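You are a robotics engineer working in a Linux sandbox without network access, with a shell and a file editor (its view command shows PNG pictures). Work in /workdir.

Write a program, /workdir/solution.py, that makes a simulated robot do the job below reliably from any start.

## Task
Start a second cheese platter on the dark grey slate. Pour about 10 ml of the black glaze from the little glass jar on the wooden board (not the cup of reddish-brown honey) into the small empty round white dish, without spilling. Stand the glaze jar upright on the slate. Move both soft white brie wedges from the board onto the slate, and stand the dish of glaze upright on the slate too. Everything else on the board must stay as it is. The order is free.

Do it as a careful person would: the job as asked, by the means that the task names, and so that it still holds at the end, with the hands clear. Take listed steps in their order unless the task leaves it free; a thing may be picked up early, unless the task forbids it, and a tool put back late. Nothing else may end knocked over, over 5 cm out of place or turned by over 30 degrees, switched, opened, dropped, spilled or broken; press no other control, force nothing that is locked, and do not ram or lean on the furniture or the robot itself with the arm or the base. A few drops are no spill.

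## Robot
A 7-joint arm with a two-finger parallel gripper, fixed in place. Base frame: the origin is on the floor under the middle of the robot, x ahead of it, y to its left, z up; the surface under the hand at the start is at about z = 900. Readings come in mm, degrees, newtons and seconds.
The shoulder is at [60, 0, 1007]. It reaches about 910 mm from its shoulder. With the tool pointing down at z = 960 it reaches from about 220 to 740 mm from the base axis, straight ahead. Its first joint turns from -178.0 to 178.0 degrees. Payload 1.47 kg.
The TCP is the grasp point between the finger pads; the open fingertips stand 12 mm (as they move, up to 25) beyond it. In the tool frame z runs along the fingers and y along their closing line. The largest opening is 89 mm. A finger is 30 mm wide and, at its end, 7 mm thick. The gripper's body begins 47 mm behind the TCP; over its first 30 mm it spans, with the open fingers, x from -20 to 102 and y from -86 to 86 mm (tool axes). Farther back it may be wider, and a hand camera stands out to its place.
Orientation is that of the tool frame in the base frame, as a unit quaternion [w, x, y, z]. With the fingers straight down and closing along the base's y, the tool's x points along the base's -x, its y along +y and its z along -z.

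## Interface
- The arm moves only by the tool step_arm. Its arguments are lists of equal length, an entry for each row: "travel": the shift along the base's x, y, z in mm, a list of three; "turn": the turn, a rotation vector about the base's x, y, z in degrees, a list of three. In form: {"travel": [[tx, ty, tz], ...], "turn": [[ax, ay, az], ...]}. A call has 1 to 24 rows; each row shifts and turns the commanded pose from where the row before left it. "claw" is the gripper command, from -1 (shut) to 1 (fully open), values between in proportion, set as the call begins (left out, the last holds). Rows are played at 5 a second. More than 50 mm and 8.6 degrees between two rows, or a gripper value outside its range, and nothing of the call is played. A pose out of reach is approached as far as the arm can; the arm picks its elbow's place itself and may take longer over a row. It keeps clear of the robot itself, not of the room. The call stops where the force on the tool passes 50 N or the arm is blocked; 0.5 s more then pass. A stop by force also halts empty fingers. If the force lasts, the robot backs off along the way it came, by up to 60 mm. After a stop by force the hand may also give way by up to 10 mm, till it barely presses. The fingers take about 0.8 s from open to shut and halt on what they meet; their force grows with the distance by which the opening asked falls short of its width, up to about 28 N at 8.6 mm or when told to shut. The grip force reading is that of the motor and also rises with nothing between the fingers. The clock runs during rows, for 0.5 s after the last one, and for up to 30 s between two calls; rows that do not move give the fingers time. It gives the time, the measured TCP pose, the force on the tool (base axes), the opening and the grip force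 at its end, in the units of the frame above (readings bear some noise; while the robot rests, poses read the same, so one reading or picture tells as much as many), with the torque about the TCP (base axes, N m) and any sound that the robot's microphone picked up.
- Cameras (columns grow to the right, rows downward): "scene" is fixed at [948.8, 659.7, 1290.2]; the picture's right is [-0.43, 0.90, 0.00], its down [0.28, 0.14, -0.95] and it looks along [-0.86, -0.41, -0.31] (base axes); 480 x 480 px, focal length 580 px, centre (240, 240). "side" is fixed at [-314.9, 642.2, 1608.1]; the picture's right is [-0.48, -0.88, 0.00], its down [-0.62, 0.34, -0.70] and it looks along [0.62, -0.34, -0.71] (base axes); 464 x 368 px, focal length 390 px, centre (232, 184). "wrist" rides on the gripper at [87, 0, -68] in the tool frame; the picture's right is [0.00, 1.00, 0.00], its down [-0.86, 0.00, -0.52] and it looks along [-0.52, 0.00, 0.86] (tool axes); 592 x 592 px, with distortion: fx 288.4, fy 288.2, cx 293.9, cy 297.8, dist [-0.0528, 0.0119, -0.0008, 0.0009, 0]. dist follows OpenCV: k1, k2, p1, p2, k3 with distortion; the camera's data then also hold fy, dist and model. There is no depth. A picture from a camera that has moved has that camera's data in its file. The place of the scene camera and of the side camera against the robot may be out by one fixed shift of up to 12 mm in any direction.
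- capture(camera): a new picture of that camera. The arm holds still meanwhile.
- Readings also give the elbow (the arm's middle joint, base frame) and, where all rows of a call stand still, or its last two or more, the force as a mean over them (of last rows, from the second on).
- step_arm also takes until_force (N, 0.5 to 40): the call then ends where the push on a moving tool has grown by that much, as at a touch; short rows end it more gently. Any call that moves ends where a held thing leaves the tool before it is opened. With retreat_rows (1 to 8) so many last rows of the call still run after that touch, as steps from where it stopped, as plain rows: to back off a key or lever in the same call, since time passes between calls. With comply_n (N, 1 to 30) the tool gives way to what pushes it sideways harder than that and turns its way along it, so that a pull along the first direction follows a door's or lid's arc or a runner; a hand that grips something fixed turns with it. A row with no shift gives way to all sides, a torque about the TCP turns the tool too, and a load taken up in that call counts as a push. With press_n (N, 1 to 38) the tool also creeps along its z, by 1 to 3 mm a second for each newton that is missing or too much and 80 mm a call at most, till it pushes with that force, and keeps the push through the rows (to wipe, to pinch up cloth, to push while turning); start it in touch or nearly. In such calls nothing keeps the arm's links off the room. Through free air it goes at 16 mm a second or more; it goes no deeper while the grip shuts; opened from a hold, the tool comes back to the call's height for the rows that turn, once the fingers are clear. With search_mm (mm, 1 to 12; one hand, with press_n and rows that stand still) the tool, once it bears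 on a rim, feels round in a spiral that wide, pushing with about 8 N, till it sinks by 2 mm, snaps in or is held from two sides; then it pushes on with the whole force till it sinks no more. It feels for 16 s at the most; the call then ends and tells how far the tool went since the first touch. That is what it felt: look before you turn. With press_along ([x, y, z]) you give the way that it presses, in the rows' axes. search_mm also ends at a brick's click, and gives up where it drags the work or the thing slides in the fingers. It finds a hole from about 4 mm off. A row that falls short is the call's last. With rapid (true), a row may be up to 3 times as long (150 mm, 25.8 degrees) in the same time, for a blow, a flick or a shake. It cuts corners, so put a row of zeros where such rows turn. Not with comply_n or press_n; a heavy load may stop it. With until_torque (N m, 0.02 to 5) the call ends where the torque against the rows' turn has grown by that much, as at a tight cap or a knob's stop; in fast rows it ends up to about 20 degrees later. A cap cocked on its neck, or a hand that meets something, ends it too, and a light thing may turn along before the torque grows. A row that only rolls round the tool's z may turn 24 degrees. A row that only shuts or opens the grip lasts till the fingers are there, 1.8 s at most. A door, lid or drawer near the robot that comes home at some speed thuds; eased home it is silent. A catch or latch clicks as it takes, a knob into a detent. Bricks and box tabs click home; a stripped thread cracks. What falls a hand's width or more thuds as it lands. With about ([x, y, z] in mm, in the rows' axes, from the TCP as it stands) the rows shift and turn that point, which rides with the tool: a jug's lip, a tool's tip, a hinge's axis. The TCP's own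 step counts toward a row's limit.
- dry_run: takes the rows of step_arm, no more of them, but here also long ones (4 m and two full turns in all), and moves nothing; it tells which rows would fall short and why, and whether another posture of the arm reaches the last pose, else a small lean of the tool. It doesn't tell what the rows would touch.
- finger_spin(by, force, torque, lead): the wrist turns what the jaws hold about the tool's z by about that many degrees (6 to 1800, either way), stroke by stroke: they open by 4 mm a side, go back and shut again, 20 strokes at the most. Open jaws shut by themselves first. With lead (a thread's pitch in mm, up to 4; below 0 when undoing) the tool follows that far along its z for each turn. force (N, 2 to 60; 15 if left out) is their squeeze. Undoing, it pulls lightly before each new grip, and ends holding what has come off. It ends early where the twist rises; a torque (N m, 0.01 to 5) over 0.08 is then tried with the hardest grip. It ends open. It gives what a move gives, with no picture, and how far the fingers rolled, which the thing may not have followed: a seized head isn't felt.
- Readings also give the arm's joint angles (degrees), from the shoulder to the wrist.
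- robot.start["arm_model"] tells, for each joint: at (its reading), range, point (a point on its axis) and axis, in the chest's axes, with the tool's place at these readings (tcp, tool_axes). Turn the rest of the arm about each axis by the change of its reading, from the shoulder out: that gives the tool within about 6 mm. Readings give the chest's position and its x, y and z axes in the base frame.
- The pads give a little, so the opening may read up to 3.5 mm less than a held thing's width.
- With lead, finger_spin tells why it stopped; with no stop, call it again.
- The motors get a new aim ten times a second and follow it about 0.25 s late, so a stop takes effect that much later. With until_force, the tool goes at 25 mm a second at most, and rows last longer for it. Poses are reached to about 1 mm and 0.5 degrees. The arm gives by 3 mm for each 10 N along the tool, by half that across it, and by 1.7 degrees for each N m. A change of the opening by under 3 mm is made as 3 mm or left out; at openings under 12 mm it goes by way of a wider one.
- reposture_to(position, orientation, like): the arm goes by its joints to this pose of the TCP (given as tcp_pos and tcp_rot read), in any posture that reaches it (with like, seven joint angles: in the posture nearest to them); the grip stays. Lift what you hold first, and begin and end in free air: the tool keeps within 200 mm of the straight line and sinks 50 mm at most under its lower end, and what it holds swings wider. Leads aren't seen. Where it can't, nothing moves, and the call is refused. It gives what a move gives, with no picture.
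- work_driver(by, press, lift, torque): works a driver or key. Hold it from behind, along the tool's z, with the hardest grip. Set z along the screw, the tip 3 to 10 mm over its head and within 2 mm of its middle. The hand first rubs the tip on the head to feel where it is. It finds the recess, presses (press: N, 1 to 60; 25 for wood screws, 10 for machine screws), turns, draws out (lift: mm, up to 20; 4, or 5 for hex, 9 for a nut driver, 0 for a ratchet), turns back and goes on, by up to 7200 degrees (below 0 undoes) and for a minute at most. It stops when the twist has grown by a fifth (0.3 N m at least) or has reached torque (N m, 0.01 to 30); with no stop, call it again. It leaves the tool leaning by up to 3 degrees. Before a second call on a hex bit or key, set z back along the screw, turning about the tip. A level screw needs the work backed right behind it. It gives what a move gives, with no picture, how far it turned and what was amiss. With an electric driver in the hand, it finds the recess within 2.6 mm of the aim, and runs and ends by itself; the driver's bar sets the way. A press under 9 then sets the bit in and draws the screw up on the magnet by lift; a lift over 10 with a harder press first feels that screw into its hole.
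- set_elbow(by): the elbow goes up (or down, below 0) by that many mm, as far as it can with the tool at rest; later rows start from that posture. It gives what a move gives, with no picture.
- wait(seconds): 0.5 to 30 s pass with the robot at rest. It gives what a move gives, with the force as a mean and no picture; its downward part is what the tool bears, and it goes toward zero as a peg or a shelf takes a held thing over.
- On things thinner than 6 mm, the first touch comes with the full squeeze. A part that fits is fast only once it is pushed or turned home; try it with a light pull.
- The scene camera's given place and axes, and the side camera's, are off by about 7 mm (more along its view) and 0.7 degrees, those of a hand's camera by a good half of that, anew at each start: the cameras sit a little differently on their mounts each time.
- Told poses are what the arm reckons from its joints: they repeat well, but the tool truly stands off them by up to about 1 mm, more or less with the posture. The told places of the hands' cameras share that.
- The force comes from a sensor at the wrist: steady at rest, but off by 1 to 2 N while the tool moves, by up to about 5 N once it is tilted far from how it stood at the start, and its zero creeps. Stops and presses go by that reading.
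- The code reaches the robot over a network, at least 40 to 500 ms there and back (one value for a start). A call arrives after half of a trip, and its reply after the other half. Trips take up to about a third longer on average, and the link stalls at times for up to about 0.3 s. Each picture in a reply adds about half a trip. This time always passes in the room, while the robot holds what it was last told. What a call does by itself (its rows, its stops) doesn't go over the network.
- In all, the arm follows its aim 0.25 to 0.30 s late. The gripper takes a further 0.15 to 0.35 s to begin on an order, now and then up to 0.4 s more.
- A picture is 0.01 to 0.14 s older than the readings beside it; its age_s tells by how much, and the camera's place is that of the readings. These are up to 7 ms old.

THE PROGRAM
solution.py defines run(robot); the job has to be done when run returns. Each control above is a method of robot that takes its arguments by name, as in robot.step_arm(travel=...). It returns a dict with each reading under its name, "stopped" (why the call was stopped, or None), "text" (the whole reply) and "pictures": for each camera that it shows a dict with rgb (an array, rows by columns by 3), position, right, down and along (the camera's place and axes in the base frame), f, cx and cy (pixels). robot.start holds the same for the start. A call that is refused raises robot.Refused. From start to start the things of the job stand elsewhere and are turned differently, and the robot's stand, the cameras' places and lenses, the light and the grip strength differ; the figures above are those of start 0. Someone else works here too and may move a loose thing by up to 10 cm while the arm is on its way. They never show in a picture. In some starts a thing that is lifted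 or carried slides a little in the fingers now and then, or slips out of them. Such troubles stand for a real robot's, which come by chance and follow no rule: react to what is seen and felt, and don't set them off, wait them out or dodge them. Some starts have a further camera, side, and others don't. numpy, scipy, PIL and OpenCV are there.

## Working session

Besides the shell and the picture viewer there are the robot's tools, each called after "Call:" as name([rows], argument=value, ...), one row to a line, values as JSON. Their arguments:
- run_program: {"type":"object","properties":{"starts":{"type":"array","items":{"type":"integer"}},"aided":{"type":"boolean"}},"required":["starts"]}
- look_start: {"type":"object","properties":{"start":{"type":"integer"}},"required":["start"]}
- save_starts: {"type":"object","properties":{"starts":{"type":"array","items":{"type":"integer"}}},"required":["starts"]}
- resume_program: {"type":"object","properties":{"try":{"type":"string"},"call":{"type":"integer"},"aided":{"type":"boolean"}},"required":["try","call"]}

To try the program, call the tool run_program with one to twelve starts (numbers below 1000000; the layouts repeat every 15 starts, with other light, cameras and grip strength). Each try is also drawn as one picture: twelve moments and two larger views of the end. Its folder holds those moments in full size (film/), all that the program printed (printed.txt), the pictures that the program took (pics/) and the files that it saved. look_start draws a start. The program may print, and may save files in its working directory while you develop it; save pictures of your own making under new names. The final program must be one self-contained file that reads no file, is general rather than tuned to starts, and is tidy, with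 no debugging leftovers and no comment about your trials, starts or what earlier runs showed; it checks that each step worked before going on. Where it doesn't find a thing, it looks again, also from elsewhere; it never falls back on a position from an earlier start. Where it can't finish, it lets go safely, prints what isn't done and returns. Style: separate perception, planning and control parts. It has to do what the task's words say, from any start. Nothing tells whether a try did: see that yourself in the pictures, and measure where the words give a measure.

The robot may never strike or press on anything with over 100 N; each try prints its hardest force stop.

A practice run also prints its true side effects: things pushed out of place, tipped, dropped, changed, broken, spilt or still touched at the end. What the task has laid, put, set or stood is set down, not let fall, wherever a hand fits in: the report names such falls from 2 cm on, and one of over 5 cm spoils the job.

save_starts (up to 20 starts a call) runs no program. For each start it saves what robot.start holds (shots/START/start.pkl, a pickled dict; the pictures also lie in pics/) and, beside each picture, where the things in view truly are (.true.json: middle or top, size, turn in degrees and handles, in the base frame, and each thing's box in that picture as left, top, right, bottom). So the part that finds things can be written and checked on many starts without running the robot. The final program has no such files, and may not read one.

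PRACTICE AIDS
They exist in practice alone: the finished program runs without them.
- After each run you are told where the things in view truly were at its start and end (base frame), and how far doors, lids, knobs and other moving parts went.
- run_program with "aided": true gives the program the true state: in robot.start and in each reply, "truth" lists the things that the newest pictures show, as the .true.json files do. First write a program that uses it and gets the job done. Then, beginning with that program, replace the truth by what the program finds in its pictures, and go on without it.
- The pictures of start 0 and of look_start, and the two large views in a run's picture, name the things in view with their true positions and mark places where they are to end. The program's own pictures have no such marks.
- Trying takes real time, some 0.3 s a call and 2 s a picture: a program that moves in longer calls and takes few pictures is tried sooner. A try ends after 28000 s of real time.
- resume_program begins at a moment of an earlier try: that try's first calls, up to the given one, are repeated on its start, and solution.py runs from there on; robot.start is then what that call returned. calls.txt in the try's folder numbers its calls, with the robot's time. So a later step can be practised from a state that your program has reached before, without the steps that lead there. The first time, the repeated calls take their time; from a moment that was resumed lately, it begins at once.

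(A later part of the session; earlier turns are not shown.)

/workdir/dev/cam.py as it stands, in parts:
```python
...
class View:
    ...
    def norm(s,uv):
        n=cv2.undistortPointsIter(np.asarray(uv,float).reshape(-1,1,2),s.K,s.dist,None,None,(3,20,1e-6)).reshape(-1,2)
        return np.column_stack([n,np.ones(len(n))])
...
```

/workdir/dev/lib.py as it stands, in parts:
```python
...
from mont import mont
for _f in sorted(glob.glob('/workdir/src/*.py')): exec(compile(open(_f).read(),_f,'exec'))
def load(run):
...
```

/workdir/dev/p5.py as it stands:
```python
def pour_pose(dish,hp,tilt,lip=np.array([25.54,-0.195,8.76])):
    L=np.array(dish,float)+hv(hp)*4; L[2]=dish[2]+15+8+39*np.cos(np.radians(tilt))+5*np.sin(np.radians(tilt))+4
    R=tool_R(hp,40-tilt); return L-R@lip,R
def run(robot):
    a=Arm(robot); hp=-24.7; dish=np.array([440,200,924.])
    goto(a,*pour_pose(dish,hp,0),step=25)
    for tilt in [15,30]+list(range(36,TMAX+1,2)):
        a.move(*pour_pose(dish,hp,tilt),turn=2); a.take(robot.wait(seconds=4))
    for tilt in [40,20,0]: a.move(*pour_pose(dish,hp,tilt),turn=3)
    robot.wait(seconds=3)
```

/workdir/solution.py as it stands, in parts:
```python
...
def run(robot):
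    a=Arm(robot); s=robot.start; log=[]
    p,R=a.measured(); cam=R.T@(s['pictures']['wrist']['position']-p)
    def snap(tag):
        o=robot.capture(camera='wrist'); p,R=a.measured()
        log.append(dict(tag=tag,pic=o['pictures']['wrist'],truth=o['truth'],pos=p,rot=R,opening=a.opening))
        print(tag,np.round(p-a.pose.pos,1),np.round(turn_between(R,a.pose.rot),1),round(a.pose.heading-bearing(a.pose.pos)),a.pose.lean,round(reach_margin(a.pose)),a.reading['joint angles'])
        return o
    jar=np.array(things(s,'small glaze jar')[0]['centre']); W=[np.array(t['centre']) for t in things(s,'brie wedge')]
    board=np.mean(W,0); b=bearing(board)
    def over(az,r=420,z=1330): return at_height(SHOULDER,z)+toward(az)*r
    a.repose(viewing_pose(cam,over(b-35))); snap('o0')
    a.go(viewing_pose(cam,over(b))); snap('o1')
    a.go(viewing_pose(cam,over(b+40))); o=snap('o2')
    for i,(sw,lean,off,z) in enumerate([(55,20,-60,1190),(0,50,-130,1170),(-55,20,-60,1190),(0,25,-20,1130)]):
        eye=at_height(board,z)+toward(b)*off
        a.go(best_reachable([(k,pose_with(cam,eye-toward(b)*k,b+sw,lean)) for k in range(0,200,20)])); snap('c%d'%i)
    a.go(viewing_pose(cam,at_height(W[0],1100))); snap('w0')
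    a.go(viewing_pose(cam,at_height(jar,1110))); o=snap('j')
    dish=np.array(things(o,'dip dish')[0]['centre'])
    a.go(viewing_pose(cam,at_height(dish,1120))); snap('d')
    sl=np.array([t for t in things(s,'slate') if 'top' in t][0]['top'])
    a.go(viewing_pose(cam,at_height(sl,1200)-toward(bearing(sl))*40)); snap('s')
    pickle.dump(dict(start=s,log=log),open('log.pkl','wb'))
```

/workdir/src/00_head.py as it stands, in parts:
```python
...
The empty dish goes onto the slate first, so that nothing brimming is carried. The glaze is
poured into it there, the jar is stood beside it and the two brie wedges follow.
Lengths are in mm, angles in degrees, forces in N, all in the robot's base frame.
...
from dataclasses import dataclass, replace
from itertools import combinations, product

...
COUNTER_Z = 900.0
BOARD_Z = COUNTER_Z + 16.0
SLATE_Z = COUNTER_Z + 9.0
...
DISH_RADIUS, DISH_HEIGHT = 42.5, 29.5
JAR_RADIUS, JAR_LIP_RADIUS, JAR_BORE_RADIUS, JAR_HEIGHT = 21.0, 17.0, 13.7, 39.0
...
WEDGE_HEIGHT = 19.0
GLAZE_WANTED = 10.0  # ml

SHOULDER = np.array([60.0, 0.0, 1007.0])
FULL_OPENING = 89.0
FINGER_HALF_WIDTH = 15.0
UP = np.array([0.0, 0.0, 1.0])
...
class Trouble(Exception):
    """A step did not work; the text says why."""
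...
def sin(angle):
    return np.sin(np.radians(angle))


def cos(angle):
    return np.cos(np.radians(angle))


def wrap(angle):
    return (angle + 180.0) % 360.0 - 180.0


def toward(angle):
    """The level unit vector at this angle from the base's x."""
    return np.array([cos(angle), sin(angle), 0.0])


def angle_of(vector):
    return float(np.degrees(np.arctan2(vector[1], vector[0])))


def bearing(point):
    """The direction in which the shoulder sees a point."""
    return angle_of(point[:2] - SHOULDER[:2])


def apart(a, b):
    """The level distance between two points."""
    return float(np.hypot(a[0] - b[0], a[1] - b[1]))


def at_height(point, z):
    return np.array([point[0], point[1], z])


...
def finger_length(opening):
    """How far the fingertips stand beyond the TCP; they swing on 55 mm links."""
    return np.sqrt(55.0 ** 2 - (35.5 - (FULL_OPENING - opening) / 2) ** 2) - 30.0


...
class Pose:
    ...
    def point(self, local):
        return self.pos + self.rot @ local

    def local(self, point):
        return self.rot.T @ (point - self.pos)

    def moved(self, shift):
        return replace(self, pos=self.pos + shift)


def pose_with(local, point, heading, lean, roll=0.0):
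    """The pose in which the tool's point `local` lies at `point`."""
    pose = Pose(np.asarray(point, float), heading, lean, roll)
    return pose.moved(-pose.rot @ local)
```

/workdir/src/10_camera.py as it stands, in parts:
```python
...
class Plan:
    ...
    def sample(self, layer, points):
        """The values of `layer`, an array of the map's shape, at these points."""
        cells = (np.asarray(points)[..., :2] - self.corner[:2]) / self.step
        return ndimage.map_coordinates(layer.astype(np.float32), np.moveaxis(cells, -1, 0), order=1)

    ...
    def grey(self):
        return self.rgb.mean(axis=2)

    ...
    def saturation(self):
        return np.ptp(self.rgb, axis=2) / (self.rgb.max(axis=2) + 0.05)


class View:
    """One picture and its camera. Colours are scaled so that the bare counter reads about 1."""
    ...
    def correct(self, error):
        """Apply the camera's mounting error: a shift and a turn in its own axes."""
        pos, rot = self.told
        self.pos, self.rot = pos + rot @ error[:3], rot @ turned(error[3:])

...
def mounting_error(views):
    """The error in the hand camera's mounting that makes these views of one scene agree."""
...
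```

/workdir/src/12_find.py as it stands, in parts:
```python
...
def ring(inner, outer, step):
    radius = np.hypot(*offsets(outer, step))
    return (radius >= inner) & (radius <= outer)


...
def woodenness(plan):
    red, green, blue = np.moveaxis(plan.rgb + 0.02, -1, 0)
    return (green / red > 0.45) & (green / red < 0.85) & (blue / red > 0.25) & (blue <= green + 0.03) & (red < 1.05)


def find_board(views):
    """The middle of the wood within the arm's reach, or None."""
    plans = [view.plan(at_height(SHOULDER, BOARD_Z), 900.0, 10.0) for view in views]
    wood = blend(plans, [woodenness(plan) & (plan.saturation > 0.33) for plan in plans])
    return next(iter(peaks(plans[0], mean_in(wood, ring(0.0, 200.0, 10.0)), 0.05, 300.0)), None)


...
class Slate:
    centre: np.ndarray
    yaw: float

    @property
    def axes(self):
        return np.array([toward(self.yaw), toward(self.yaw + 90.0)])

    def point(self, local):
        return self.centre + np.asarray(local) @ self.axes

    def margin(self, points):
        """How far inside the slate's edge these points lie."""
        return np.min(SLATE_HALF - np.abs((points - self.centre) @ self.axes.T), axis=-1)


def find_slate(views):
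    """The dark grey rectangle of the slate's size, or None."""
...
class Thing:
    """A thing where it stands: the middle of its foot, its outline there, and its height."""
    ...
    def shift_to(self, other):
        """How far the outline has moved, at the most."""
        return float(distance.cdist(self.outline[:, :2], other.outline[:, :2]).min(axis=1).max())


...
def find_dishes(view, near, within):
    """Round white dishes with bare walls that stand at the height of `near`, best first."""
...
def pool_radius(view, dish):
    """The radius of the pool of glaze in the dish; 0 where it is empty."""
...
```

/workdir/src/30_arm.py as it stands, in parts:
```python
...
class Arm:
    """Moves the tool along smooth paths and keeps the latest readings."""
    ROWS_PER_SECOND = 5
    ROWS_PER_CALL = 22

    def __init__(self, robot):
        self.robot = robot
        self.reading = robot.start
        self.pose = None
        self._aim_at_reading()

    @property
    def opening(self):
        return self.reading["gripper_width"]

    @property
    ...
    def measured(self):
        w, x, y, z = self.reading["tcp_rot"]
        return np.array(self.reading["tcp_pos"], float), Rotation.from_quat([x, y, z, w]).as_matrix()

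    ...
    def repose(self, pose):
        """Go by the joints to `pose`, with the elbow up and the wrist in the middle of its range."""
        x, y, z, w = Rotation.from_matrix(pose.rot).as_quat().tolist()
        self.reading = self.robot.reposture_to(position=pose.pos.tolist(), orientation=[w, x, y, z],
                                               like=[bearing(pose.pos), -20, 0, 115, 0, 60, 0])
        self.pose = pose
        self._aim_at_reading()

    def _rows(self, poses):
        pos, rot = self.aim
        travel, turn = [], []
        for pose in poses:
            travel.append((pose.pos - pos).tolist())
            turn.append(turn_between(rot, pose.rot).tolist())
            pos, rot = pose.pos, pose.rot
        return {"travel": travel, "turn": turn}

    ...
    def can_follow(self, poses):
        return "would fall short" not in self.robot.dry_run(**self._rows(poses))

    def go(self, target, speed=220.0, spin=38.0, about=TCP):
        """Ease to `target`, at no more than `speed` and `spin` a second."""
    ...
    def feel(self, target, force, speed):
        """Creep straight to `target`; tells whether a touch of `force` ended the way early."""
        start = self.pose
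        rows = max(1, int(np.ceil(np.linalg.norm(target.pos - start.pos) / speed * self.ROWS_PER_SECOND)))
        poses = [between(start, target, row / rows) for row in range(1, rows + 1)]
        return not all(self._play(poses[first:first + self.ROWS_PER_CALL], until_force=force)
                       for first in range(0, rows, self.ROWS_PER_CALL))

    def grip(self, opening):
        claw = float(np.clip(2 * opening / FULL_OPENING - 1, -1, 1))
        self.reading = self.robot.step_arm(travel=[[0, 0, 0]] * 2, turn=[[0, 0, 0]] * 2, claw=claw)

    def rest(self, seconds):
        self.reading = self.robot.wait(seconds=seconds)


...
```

```bash
cd /workdir; python - <<'E'
s=open('src/00_head.py').read()
s=s.replace("from itertools import combinations, product","from functools import cached_property\nfrom itertools import chain, combinations, product")
s=s.replace("    @property\n    def rot(self):","    @cached_property\n    def rot(self):")
s=s.replace("return self.pos + self.rot @ local","return self.pos + np.asarray(local) @ self.rot.T")
s=s.replace("return self.rot.T @ (point - self.pos)","return (point - self.pos) @ self.rot")
s=s.replace("GLAZE_WANTED = 10.0  # ml\n","")
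open('src/00_head.py','w').write(s)
E
cat >> src/12_find.py <<'E'


def is_empty(view, dish):
    plan = view.plan(dish.foot + DISH_HEIGHT * UP, 36.0, 1.0)
    inside = ring(0.0, 36.0, 1.0) & plan.seen
    dim, bright = np.percentile(plan.grey[inside], (5, 90))
    return dim > 0.5 * bright and np.percentile(plan.saturation[inside], 90) < 0.2


def distance_from(plan, thing):
    """For each cell of the map, its distance from the thing's outline; 0 inside."""
    outside = np.ones(plan.seen.shape, np.uint8)
    cells = (thing.outline[:, :2] - plan.corner[:2]) / plan.step
    cv2.fillConvexPoly(outside, np.round(cells[:, ::-1]).astype(np.int32), 0)
    return ndimage.distance_transform_edt(outside, plan.step)


def bareness(plan):
    return (plan.saturation < 0.22) & (plan.grey > 0.45)


def ground_under(view, thing, slate):
    """The height of what the thing stands on: the slate, the board or the counter."""
    if slate.margin(thing.foot) > 0:
        return SLATE_Z
    plan = view.plan(thing.foot + thing.height * UP, 70.0, 1.0)
    around = plan.seen & (np.abs(distance_from(plan, thing) - 8.0) < 4.0)
    wood = woodenness(plan) & ~bareness(plan)
    return BOARD_Z if wood[around].sum() > bareness(plan)[around].sum() else COUNTER_Z


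def room_around(view, thing):
    """A function that tells how far points lie from the thing's neighbours, seen from above it."""
    plan = view.plan(thing.foot + 10.0 * UP, 110.0, 1.0)
    if thing.foot[2] == BOARD_Z:
        free = woodenness(plan)
    else:
        free = bareness(plan) if thing.foot[2] == COUNTER_Z else plan.grey < 0.7
    taken = ndimage.binary_opening(plan.seen & ~free & (distance_from(plan, thing) > 5.0), iterations=2)
    taken[0, 0] = True
    room = ndimage.distance_transform_edt(~taken) - ndimage.distance_transform_edt(taken)
    return lambda points: plan.sample(room, points)
E
cat > src/20_reach.py <<'E'
# ------------------------------------------------------------------ planning

SWINGS = (0.0, -20.0, 20.0, -40.0, 40.0, -60.0, 60.0, -80.0, 80.0)
JAR_LEAN = 40.0


def reach_margin(pose):
    """By how much the wrist stays inside the shell in which the arm moves easily."""
    fingers = pose.rot[:, 2]
    wrist = pose.pos - 247.0 * fingers - SHOULDER
    forearm = toward(angle_of(wrist))
    offset = forearm - fingers * (forearm @ fingers)
    wrist = wrist - 76.0 * offset / np.linalg.norm(offset)
    stretch = np.linalg.norm(wrist)
    outward = wrist @ toward(bearing(pose.pos))
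    return min(630.0 - stretch, stretch - 270.0, outward - 110.0)


def strain(*poses):
    """A cost for poses that are hard to reach or that turn the hand far from the arm's line."""
    return max(2.0 * max(0.0, -reach_margin(pose)) + 0.08 * abs(wrap(pose.heading - bearing(pose.pos))) for pose in poses)


def ranked(options):
    """The choices of (cost, choice) pairs, cheapest first."""
    return [choice for _, choice in sorted(options, key=lambda option: option[0])]


def viewing_pose(camera, eye):
    """A pose with the hand camera at `eye`, looking down as straight as the arm's reach allows."""
    poses = [pose_with(camera, eye, bearing(eye) + swing, lean) for swing in SWINGS for lean in (10.0, 20.0, 30.0, 40.0)]
    return min(poses, key=lambda pose: strain(pose) + 0.25 * abs(pose.lean - 30.0))


def overview_eye(direction, radius=420.0):
    return at_height(SHOULDER, COUNTER_Z + 430.0) + radius * toward(direction)


def calibration_poses(camera, board):
    """Views of the board from several sides and slants."""
    line = bearing(board)
    return [min((pose_with(camera, board - back * toward(line) + height * UP, line + swing, lean) for back in range(least, 400, 20)), key=strain)
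            for swing, lean, least, height in ((55.0, 20.0, 100, 275.0), (-55.0, 20.0, 100, 275.0),
                                               (0.0, 50.0, 170, 265.0), (0.0, 25.0, 60, 225.0))]


def search_eyes(near):
    """Places to look from for a thing that was last seen at `near`."""
    line = bearing(near)
    close = at_height(SHOULDER, COUNTER_Z + 300.0) + np.clip(apart(near, SHOULDER) - 40.0, 380.0, 620.0) * toward(line)
    return [close] + [overview_eye(line + swing, radius) for radius in (520.0, 400.0) for swing in (0.0, -25.0, 25.0)]


@dataclass(frozen=True)
class Grasp:
    """Where the hand takes a thing, its opening on the way there and the width it should find."""
    pose: Pose
    opening: float
    width: float

    @property
    def fingers(self):
        """Points on the lower part of both open fingers, in the tool's axes."""
        inner, tip = self.opening / 2, finger_length(self.opening)
        return np.array([(x, side * y, z) for x in (-15.0, -5.0, 5.0, 15.0) for side in (-1, 1)
                         for y, z in ((inner, tip), (inner + 7.0, tip), (inner + 13.0, tip - 18.0))])


def fingertips_at(point, width, heading, lean, roll=0.0):
    return pose_with(np.array([0.0, 0.0, finger_length(width)]), point, heading, lean, roll)


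def dish_grasps(dish):
    """Pinches of the dish's wall, with the fingers slanted like it."""
    for swing, side, lean in product(SWINGS, (-1, 1), (15.0, 25.0)):
        heading = bearing(dish.foot) + swing
        wall = dish.foot + side * 38.5 * toward(heading - 90.0) + 20.0 * UP
        yield 0.3 * (lean - 15.0), Grasp(fingertips_at(wall, 6.0, heading, lean, side * 14.0), 26.0, 6.0)


def jar_grasps(jar):
    """Holds from behind and above, which leave the mouth free for pouring."""
    for swing in range(-60, 61, 10):
        heading = bearing(jar.foot) + swing
        tips = jar.foot + 7.7 * toward(heading) + 12.5 * UP
        yield 0.0, Grasp(fingertips_at(tips, 2 * JAR_RADIUS, heading, JAR_LEAN), 2 * JAR_RADIUS + 16.0, 2 * JAR_RADIUS)


def wedge_grasps(wedge):
    """One pad flat on a cut face and the other on the corner across from it."""
    tip = wedge.corners[0]
    for rear, other in (wedge.corners[1:], wedge.corners[:0:-1]):
        along = toward(angle_of(tip - rear))
        across = np.cross(UP, along)
        across *= np.sign((other - rear) @ across)
        forward, inward = (wedge.outline - rear) @ along, (wedge.outline - rear) @ across
        width = float(np.ptp(inward))
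        corner = forward[inward > inward.max() - 0.5].mean()
        flat_from = forward[inward < inward.min() + 1.5].min()
        for shift, flip, lean in product((-6.0, -3.0, 0.0, 3.0, 6.0), (0.0, 180.0), (0.0, 15.0, 25.0)):
            heading = bearing(rear) + wrap(angle_of(along) + flip - bearing(rear))
            low = 2.5 + FINGER_HALF_WIDTH * sin(lean)
            middle = rear + (corner + shift) * along + (inward.min() + width / 2) * across
            tips = middle + low * UP + (WEDGE_HEIGHT - low) / 2 * np.tan(np.radians(lean)) * toward(heading)
            cost = 0.6 * width + 0.3 * abs(shift - 3.0) + 0.1 * abs(lean - 15.0) + 2.0 * max(0.0, 6.0 - corner + flat_from)
            yield cost, Grasp(fingertips_at(tips, width, heading, lean), width + 13.0, width)


def grasp_options(grasps, room):
    """(cost, grasp) pairs that count the room for the fingers and the arm's reach."""
    return [(cost + strain(grasp.pose) - 2.5 * min(room(grasp.pose.point(grasp.fingers)).min(), 8.0), grasp)
            for cost, grasp in grasps]


@dataclass(frozen=True)
class Hold:
    """A thing in the hand, by where it stood when it was taken."""
    thing: Thing
    grasp: Grasp

    def local(self, points):
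        return self.grasp.pose.local(points)

    def standing(self, spot, heading):
        """The pose in which the thing stands upright at `spot`."""
        return pose_with(self.local(self.thing.foot), spot, heading, self.grasp.pose.lean, self.grasp.pose.roll)

    def thing_at(self, pose):
        return Thing(pose.point(self.local(self.thing.foot)), pose.point(self.local(self.thing.outline)), self.thing.height)


def set_down_poses(hold, slate, placed):
    """Poses that stand the held thing well inside the slate and clear of what is on it, best first."""
    taken = np.vstack([thing.outline[::3, :2] for thing in placed] + [[np.inf, np.inf]])
    options = []
    for u, v, swing in product(range(-105, 106, 15), range(-60, 61, 15), SWINGS):
        spot = slate.point((u, v))
        pose = hold.standing(spot, bearing(spot) + swing)
        outline = hold.thing_at(pose).outline[::3]
        gap = distance.cdist(np.vstack([outline, pose.point(hold.grasp.fingers)])[:, :2], taken).min()
        margin = slate.margin(outline).min()
        if gap > 8.0 and margin > 12.0 and not any(apart(spot, thing.foot) < DISH_RADIUS for thing in placed):
            options.append((strain(pose) - min(gap, 25.0) - min(margin, 25.0) - 0.04 * np.hypot(u, v), pose))
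    return ranked(options)


def lip_of(hold):
    """The point of the held jar's lip over which it pours, in the tool's axes."""
    return hold.local(hold.thing.foot + JAR_HEIGHT * UP + JAR_LIP_RADIUS * toward(hold.grasp.pose.heading))


def pour_pose(hold, dish, heading, tilt):
    """The jar tipped by `tilt`, its lip over the dish's middle and its foot just above the rim."""
    height = DISH_HEIGHT + 12.0 + JAR_HEIGHT * cos(tilt) + 5.0 * sin(tilt)
    return pose_with(lip_of(hold), dish.foot + 4.0 * toward(heading) + height * UP, heading, JAR_LEAN - tilt)


def pour_headings(hold, dish):
    headings = [bearing(dish.foot) + swing for swing in SWINGS]
    return ranked((strain(*(pour_pose(hold, dish, heading, tilt) for tilt in (0.0, 40.0, 80.0))), heading) for heading in headings)


E
cat > src/40_task.py <<'E'
class Eyes:
    """The hand camera."""

    def __init__(self, robot, arm):
        self.robot, self.arm = robot, arm
        pos, rot = arm.measured()
        self.mount = (np.array(robot.start["pictures"]["wrist"]["position"]) - pos) @ rot
        self.error = np.zeros(6)

    def start_views(self):
        hand = (*self.arm.measured(), self.arm.opening)
        return [View(picture, hand if name == "wrist" else None) for name, picture in self.robot.start["pictures"].items()]

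    def look(self):
        view = View(self.robot.capture(camera="wrist")["pictures"]["wrist"], (*self.arm.measured(), self.arm.opening))
        view.correct(self.error)
        return view

    def look_at(self, pose):
        self.arm.travel(pose)
        if self.arm.opening < FULL_OPENING - 5.0:
            self.arm.grip(FULL_OPENING)
        return self.look()

    def look_from(self, eye):
        return self.look_at(viewing_pose(self.mount, eye))

    def calibrate(self, views):
        self.error = mounting_error(views)


# ------------------------------------------------------------------ the job

@dataclass(frozen=True)
class Kind:
    """How a kind of thing is found and taken."""
    name: str
    find: callable
    grasps: callable
    soft: bool = False


DISH = Kind("dish", find_dishes, dish_grasps)
JAR = Kind("glaze jar", find_jars, jar_grasps)
WEDGE = Kind("brie wedge", find_wedges, wedge_grasps, soft=True)

ATTEMPTS = 4
CARRY_Z = BOARD_Z + 54.0
LOOK_Z = BOARD_Z + 195.0
HOVER = 45.0


class Platter:
    def __init__(self, robot):
        self.arm = Arm(robot)
        self.eyes = Eyes(robot, self.arm)
        self.slate = None
        self.board = None
        self.hints = {}
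        self.hold = None
        self.poured = False
        self.furthest_tilt = 0.0

    # -- looking

    def survey(self):
        """Look over the counter, calibrate the hand camera and note where the things are."""
        guess = find_board(self.eyes.start_views())
        line = bearing(self.arm.measured()[0] if guess is None else guess)
        wide = []
        for swings in ((40.0, 0.0, -35.0), (-70.0, 75.0)):
            wide += [self.eyes.look_from(overview_eye(line + swing)) for swing in swings]
            self.board, self.slate = find_board(wide), find_slate(wide)
            if self.board is not None and self.slate is not None:
                break
        else:
            raise Trouble("the board and the slate were not both found")
        close = [self.eyes.look_at(pose) for pose in calibration_poses(self.eyes.mount, self.board)]
        self.eyes.calibrate(wide + close)
        self.slate = find_slate(wide) or self.slate
        dishes = (dish for view in wide for dish in find_dishes(view, at_height(SHOULDER, COUNTER_Z), 850.0) if is_empty(view, dish))
        for kind, things in ((DISH, dishes), (JAR, self._on_board(JAR, close)), (WEDGE, self._on_board(WEDGE, close))):
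            self.hints[kind] = next((thing.foot for thing in things), self.board)

    def _on_board(self, kind, views):
        return (thing for view in reversed(views) for thing in kind.find(view, self.board, 300.0))

    def on_slate(self, thing):
        return self.slate.margin(thing.outline).min() > 3.0

    def inspect_slate(self):
        """Find the slate anew; gives a view of it."""
        centre = self.slate.centre
        for eye in [at_height(centre, SLATE_Z + 290.0) - 30.0 * toward(bearing(centre))] + search_eyes(centre):
            view = self.eyes.look_from(eye)
            slate = find_slate([view])
            if slate is not None:
                self.slate = slate
                return view
        raise Trouble("the slate was not found")

    def standing_on_slate(self, view):
        return {kind: [thing for thing in kind.find(view, self.slate.centre, 180.0) if self.on_slate(thing)]
                for kind in (DISH, JAR, WEDGE)}

    def locate(self, kind, wanted):
        """Find a thing for which `wanted(view, thing)` holds, and measure it from straight above."""
        for hint in chain([self.hints[kind]], self._search(kind, wanted)):
            for _ in range(3):
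                view = self.eyes.look_from(at_height(hint, LOOK_Z))
                things = [thing for thing in kind.find(view, hint, 140.0) if wanted(view, thing)]
                if not things:
                    break
                thing = min(things, key=lambda thing: self._effort(kind, view, thing) + 0.05 * apart(thing.foot, hint))
                hint = self.hints[kind] = at_height(thing.foot, ground_under(view, thing, self.slate))
                if apart(hint, view.pos) < 15.0 and hint[2] == thing.foot[2]:
                    return thing, view
        raise Trouble(f"the {kind.name} was not found")

    def _search(self, kind, wanted):
        near = self.hints[kind]
        for eye in search_eyes(near):
            view = self.eyes.look_from(eye)
            things = [thing for ground in (BOARD_Z, COUNTER_Z) for thing in kind.find(view, at_height(eye, ground), 400.0)
                      if wanted(view, thing) and 200.0 < apart(thing.foot, SHOULDER) < 850.0]
            yield from ranked((apart(thing.foot, near), thing.foot) for thing in things)[:3]

    @staticmethod
    def _effort(kind, view, thing):
        return min(cost for cost, _ in grasp_options(kind.grasps(thing), room_around(view, thing)))

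    # -- handling

    def pick(self, kind, wanted):
        """Take the thing and lift it to carrying height."""
        arm = self.arm
        thing, view = self.locate(kind, wanted)
        grasps = ranked(grasp_options(kind.grasps(thing), room_around(view, thing)))
        grasp = next((grasp for grasp in grasps[:20] if arm.can_follow([grasp.pose.moved(2 * HOVER * UP), grasp.pose])), None)
        if grasp is None:
            raise Trouble(f"the {kind.name} is out of reach")
        arm.travel(grasp.pose.moved(2 * HOVER * UP))
        arm.go(grasp.pose.moved(HOVER * UP))
        if not any(thing.shift_to(again) < 5.0 for again in kind.find(self.eyes.look(), thing.foot, 20.0)):
            raise Trouble(f"the {kind.name} is no longer where it was")
        arm.grip(grasp.opening)
        if arm.feel(grasp.pose, 4.0, 12.0) and arm.feel(grasp.pose, 5.0, 5.0):
            raise Trouble(f"something is in the way of the fingers at the {kind.name}")
        self.hold = Hold(thing, grasp)
        if kind.soft:
            arm.pinch_gently(grasp.width)
        else:
            arm.grip(0.0)
        self._check_hold(kind)
        arm.go(grasp.pose.moved((CARRY_Z - thing.foot[2]) * UP), speed=70.0)
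        self._check_hold(kind)

    def holding(self):
        return self.hold is not None and self.arm.squeeze > 1.0 and self.arm.opening > max(2.5, 0.6 * self.hold.grasp.width)

    def _check_hold(self, kind):
        if not self.holding():
            raise Trouble(f"the {kind.name} is not in the fingers")

    def carry_over(self, pose):
        """Bring the held thing, at carrying height, over the place that `pose` gives it."""
        for stop in (self.arm.pose, pose):
            self.arm.go(stop.moved((CARRY_Z - self.hold.thing_at(stop).foot[2]) * UP), speed=130.0, spin=30.0)

    def set_down(self, pose):
        """Lower the held thing till it is borne, let go and lift the hand clear."""
        arm = self.arm
        self.carry_over(pose)
        arm.go(pose.moved(14.0 * UP), speed=70.0)
        for force in (3.0, 4.5):
            if not arm.feel(pose.moved(-1.5 * UP), force, 5.0) or arm.pose.pos[2] < pose.pos[2] + 2.5:
                break
        self.release()

    def release(self):
        self.arm.grip(self.hold.grasp.opening)
        self.hold = None
        self.arm.go(self.arm.pose.moved(HOVER * UP), speed=60.0)

    def stand_on_slate(self, kind, placed):
        poses = set_down_poses(self.hold, self.slate, placed)
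        pose = next((pose for pose in poses[:30] if self.arm.can_follow([pose.moved(60.0 * UP), pose])), None)
        if pose is None:
            raise Trouble(f"there is no free place on the slate for the {kind.name}")
        self.carry_over(pose)
        self._check_hold(kind)
        self.hints[kind] = self.hold.thing_at(pose).foot
        self.set_down(pose)

    def let_go_safely(self):
        """Put back whatever is held, and lift the hand clear."""
        if self.holding():
            self.set_down(self.hold.grasp.pose)
        elif self.hold is not None:
            self.release()
        self.arm.rise()

    # -- pouring

    def pour(self, dish):
        """Tip the jar in small steps till the pool in the dish shows that enough has run."""
        arm, hold = self.arm, self.hold
        heading = next((heading for heading in pour_headings(hold, dish)
                        if arm.can_follow([pour_pose(hold, dish, heading, tilt) for tilt in (0.0, 40.0, 80.0)])), None)
        if heading is None:
            raise Trouble("the dish is out of reach for pouring")

        def tip(tilt, spin=12.0):
            arm.go(pour_pose(hold, dish, heading, tilt), speed=60.0, spin=spin, about=lip_of(hold))

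        self.carry_over(pour_pose(hold, dish, heading, 0.0))
        tip(0.0)
        tilt, left = 24.0, None
        try:
            while left is None or left > 0:
                tip(tilt)
                arm.rest(3.5)
                if tilt > 60.0:
                    tip(52.0)
                view = self.eyes.look()
                dish = next(iter(find_dishes(view, dish.foot, 130.0)), dish)
                radius = pool_radius(view, dish)
                print("pour", tilt, round(radius, 1))
                if left is None and radius > 25.5:
                    left = 3
                if left is not None:
                    left -= 1
                tilt += 2.0 if radius > 6.0 else 3.0
                if tilt > 90.0:
                    raise Trouble("the jar gives no more glaze")
            self.poured = True
        finally:
            tip(20.0, spin=25.0)
            arm.rest(3.0)
            tip(0.0)
            arm.rest(2.0)

    # -- the steps

    def next_step(self, placed):
        if not placed[DISH]:
            return DISH
        if not (self.poured and placed[JAR]):
            return JAR
        return WEDGE if len(placed[WEDGE]) < 2 else None

    def bring(self, kind, placed):
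        others = [thing for other in placed for thing in placed[other] if other is WEDGE or other is not kind]

        def wanted(view, thing):
            if kind is DISH:
                return self.poured or is_empty(view, thing)
            return kind is JAR or not self.on_slate(thing)

        source = self.hints[kind]
        self.pick(kind, wanted)
        if kind is JAR and not self.poured:
            self.pour(placed[DISH][0])
        self.stand_on_slate(kind, others)
        if kind is WEDGE:
            self.hints[kind] = source

    def work(self):
        self.survey()
        tries = dict.fromkeys((DISH, JAR, WEDGE), 0)
        placed = {kind: [] for kind in tries}
        while (kind := self.next_step(placed)) is not None:
            tries[kind] += 1
            if tries[kind] > ATTEMPTS + (kind is WEDGE):
                raise Trouble(f"the {kind.name} could not be brought onto the slate")
            try:
                self.bring(kind, placed)
            except Trouble as trouble:
                print(f"Trying again: {trouble}.")
                self.let_go_safely()
            placed = self.standing_on_slate(self.inspect_slate())


def run(robot):
    platter = Platter(robot)
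    try:
        platter.work()
        print("The platter is started.")
    except (Trouble, robot.Refused) as trouble:
        print(f"Not done: {trouble}.")
        platter.let_go_safely()
E
python - <<'E'
s=open('/workdir/src/30_arm.py').read()
s=s.replace('''    def _rows(self, poses):''','''    def rise(self, z=CLEAR_Z):
        if self.pose is not None and self.pose.pos[2] < z - 1.0:
            self.go(replace(self.pose, pos=at_height(self.pose.pos, z)))

    def travel(self, target):
        """Take the empty hand to `target`, over everything on the counter."""
        if self.pose is not None and apart(self.pose.pos, target.pos) < 120.0 and abs(self.pose.heading - target.heading) < 45.0:
            self.rise(min(self.CLEAR_Z, target.pos[2]))
        else:
            self.rise(self.FREE_Z)
            self.repose(replace(target, pos=at_height(target.pos, max(target.pos[2], self.FREE_Z))))
        if self.pose.pos is not target.pos and np.linalg.norm(self.pose.pos - target.pos) + abs(self.pose.lean - target.lean) + abs(self.pose.heading - target.heading) > 0.5:
            self.go(target)

    def _rows(self, poses):''')
s=s.replace('''    ROWS_PER_CALL = 22
''','''    ROWS_PER_CALL = 22
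    CLEAR_Z = BOARD_Z + 100.0  # the fingers pass over the food
    FREE_Z = BOARD_Z + 150.0  # also on a way that sags
    GENTLE_SQUEEZE = 4.8
''')
s=s.replace('''    def rest(self, seconds):''','''    def pinch_gently(self, width):
        """Shut on a soft thing step by step; the squeeze grows by about a newton a millimetre."""
        least_change = 3.2
        opening = width + 1.0
        self.grip(opening)
        while (missing := self.GENTLE_SQUEEZE - self.squeeze) > 1.0 and opening > 0.5 * width:
            if missing < least_change:
                self.grip(opening + least_change)
            opening -= min(missing, least_change)
            self.grip(opening)

    def rest(self, seconds):''')
open('/workdir/src/30_arm.py','w').write(s.rstrip()+'\n\n\n')
E
cat > dev/hook.py <<'E'


# ---- development only
import pickle, time as _time, traceback
DUMP = __DUMP__
class _Spy:
    def __init__(s, robot):
        s.r=robot; s.start=robot.start; s.Refused=robot.Refused; s.log=[]; s.last=robot.start; s.n=0; s.txt=open('trace.txt','w')
    def __getattr__(s, name):
        def call(**k):
            s.n+=1
            o=getattr(s.r,name)(**k)
            if name=='capture':
                w,x,y,z=s.last['tcp_rot']
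                import inspect
                tag='/'.join(f.function for f in inspect.stack()[1:6] if not f.function.startswith(('look','<','run','_real','work')))
                s.log.append(dict(tag=f'{s.n}:{tag}',pic=o['pictures']['wrist'],truth=o.get('truth'),pos=np.array(s.last['tcp_pos']),rot=Rotation.from_quat([x,y,z,w]).as_matrix(),opening=s.last['gripper_width']))
                s.txt.write(f"{s.n} capture {tag} "+str([(t['name'][:9],t['centre'],t.get('tilt')) for t in o.get('truth') or [] if t['name'] in('small glaze jar','dip dish','brie wedge')])+'\n')
            elif name!='dry_run':
                s.last=o
                s.txt.write(f"{s.n} {name} t={o['t']} rows={len(k.get('travel',[]))} uf={k.get('until_force')} claw={k.get('claw') if k.get('claw') is None else round((k['claw']+1)*44.5,1)} pos={o['tcp_pos']} w={o['gripper_width']} g={o['grasp_force']} F={o['ft_force']} j={np.round(o['joint angles']).astype(int).tolist()} stop={o['stopped']} {o.get('sound','')} {[q for q in o if q not in s.start and q!='mean force']}\n")
            else:
                s.txt.write(f"{s.n} dry_run {o['text'][:200] if 'would fall short' in o else 'ok'}\n")
            s.txt.flush()
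            return o
        return call
_print=print
def print(*a):
    _spy.txt.write('PRINT '+' '.join(map(str,a))+'\n')
    if a[0]!='pour': _print(*a)
    else: _pours.append(a[1:])
_pours=[]
_real=run
_P=Platter
def Platter(robot):
    global _p
    _p=_P(robot); return _p
def run(robot):
    global _spy
    _spy=_Spy(robot)
    try:
        _real(_spy)
    except Exception:
        _print(traceback.format_exc()[-900:])
    _print('t',_spy.last['t'],' '.join(f'{a:.0f}:{b}' for a,b in _pours if b>0))
    pickle.dump(dict(start=robot.start,log=_spy.log),open('log.pkl','wb')); pickle.dump(_p.eyes.error,open('err.pkl','wb'))
    if DUMP and _p.poured: _dump(_p)
def _dump(p):
    a=p.arm
    p.pick(DISH,lambda v,t:True)
    h=p.hold; b=bearing(p.board)+28
    spot=at_height(SHOULDER,1010)+470*toward(b)
    q=h.standing(spot,b); a.go(a.pose.moved(40*UP)); a.go(q)
    s=np.sign(q.roll)
    a.go(replace(q,roll=q.roll-s*115,lean=q.lean),spin=30); a.rest(12)
E
cat > build.sh <<'E'
#!/bin/bash
# usage: build.sh [dev|dump]
cd /workdir; python - "$1" <<'P'
import glob,sys
s='\n\n\n'.join(open(f).read().strip('\n') for f in sorted(glob.glob('src/*.py')))+'\n'
if sys.argv[1] in('dev','dump'): s+=open('dev/hook.py').read().replace('__DUMP__',str(sys.argv[1]=='dump'))
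open('solution.py','w').write(s); compile(s,'solution.py','exec')
P
E
chmod +x build.sh; ./build.sh dev; grep -n -i -A14 "def run" dev/p5.py | head -40
```

```text
4:def run(robot):
5-    a=Arm(robot); hp=-24.7; dish=np.array([440,200,924.])
6-    goto(a,*pour_pose(dish,hp,0),step=25)
7-    for tilt in [15,30]+list(range(36,TMAX+1,2)):
8-        a.move(*pour_pose(dish,hp,tilt),turn=2); a.take(robot.wait(seconds=4))
9-    for tilt in [40,20,0]: a.move(*pour_pose(dish,hp,tilt),turn=3)
10-    robot.wait(seconds=3)
```

```bash
cd /workdir; cat dev/p5.py | tail -15; cat dev/p6.py | tail -20
```

```text
def pour_pose(dish,hp,tilt,lip=np.array([25.54,-0.195,8.76])):
    L=np.array(dish,float)+hv(hp)*4; L[2]=dish[2]+15+8+39*np.cos(np.radians(tilt))+5*np.sin(np.radians(tilt))+4
    R=tool_R(hp,40-tilt); return L-R@lip,R
def run(robot):
    a=Arm(robot); hp=-24.7; dish=np.array([440,200,924.])
    goto(a,*pour_pose(dish,hp,0),step=25)
    for tilt in [15,30]+list(range(36,TMAX+1,2)):
        a.move(*pour_pose(dish,hp,tilt),turn=2); a.take(robot.wait(seconds=4))
    for tilt in [40,20,0]: a.move(*pour_pose(dish,hp,tilt),turn=3)
    robot.wait(seconds=3)
def pour_pose(dish,hp,tilt,lip=np.array([25.54,-0.195,8.76]),fwd=4):
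    L=np.array(dish,float)+hv(hp)*fwd; L[2]=dish[2]+15+8+39*np.cos(np.radians(tilt))+5*np.sin(np.radians(tilt))+4
    R=tool_R(hp,40-tilt); return L-R@lip,R
def run(robot):
    a=Arm(robot); hp=-24.7; dish=np.array([372,315,924.])
    t0=36
    for T in [50,54,58,62,66]:
        a.move(*pour_pose(dish,hp,t0),turn=4)
        for tilt in range(t0+2,T+1,2):
            a.move(*pour_pose(dish,hp,tilt),turn=2); a.take(robot.wait(seconds=4))
        t0=T
        a.move(*pour_pose(dish,hp,25),turn=4); a.move(*pour_pose(dish,hp,20,fwd=-12),turn=4,step=5)
        for w in [1,2,3,6,12,20]:
            robot.wait(seconds=w); robot.capture(camera='wrist')
```

Call:
run_program(starts=[30], aided=true)

```text
start 30: the program ran to its end; ended at 478 s after 248 calls; force stops 0; side effects: none; picture: runs/013_start30/film.png
truly, at the start (base frame, mm): small glaze jar middle [371.0, 579.0, 935.0], turned -45.0 degrees; dip dish middle [37.0, 535.0, 915.0], turned -28.0 degrees; slate top [316.0, 207.0, 909.0], turned 144.0 degrees; brie wedge middle [451.0, 514.0, 926.0]; brie wedge middle [439.0, 560.0, 926.0]; slate middle [316.0, 207.0, 904.0], turned 144.0 degrees; cranberry cheese block middle [512.0, 437.0, 933.0], turned -47.0 degrees; cranberry cheese block middle [535.0, 419.0, 922.0], turned -45.0 degrees; cashew middle [528.0, 504.0, 959.0], turned 46.0 degrees; almond middle [536.0, 487.0, 951.0], turned 159.0 degrees; almond middle [523.0, 502.0, 950.0], turned -107.0 degrees; almond middle [522.0, 521.0, 959.0], turned 50.0 degrees; almond middle [539.0, 503.0, 957.0], turned 42.0 degrees; peanut middle [516.0, 518.0, 952.0], turned -96.0 degrees; peanut middle [544.0, 496.0, 956.0], turned 56.0 degrees; peanut middle [533.0, 516.0, 962.0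], turned 41.0 degrees
truly, at the end (base frame, mm): small glaze jar middle [269.0, 297.0, 928.0], turned -132.0 degrees; dip dish middle [392.0, 188.0, 924.0], turned -87.0 degrees; slate top [316.0, 207.0, 909.0], turned 144.0 degrees; brie wedge middle [249.0, 219.0, 919.0]; brie wedge middle [339.0, 265.0, 919.0]; slate middle [316.0, 207.0, 904.0], turned 144.0 degrees; cheese crumb middle [475.0, 418.0, 918.0], turned -45.0 degrees; cranberry cheese block middle [512.0, 437.0, 933.0], turned -47.0 degrees; cranberry cheese block middle [535.0, 419.0, 922.0], turned -45.0 degrees; almond middle [536.0, 487.0, 951.0], turned 159.0 degrees; cashew middle [528.0, 504.0, 959.0], turned 46.0 degrees; almond middle [523.0, 502.0, 950.0], turned -107.0 degrees; almond middle [539.0, 503.0, 957.0], turned 42.0 degrees; peanut middle [544.0, 496.0, 956.0], turned 56.0 degrees
truly, parts that move: hob power key slides from 0 (shut) to 2 (open) mm: -0 at the start, -0 to -0 on the way, -0 at the end; hob minus key slides from 0 (shut) to 2 (open) mm: -0 at the start, -0 to -0 on the way, -0 at the end
Trying again: the dish is no longer where it was.
The platter is started.
t 477.8 24:7.5 26:5.9 29:3.1 32:1.2 38:2.1 41:9.0 43:10.9 45:12.2 47:16.0 49:14.5 51:22.4 53:25.5 55:25.8 57:25.7
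```

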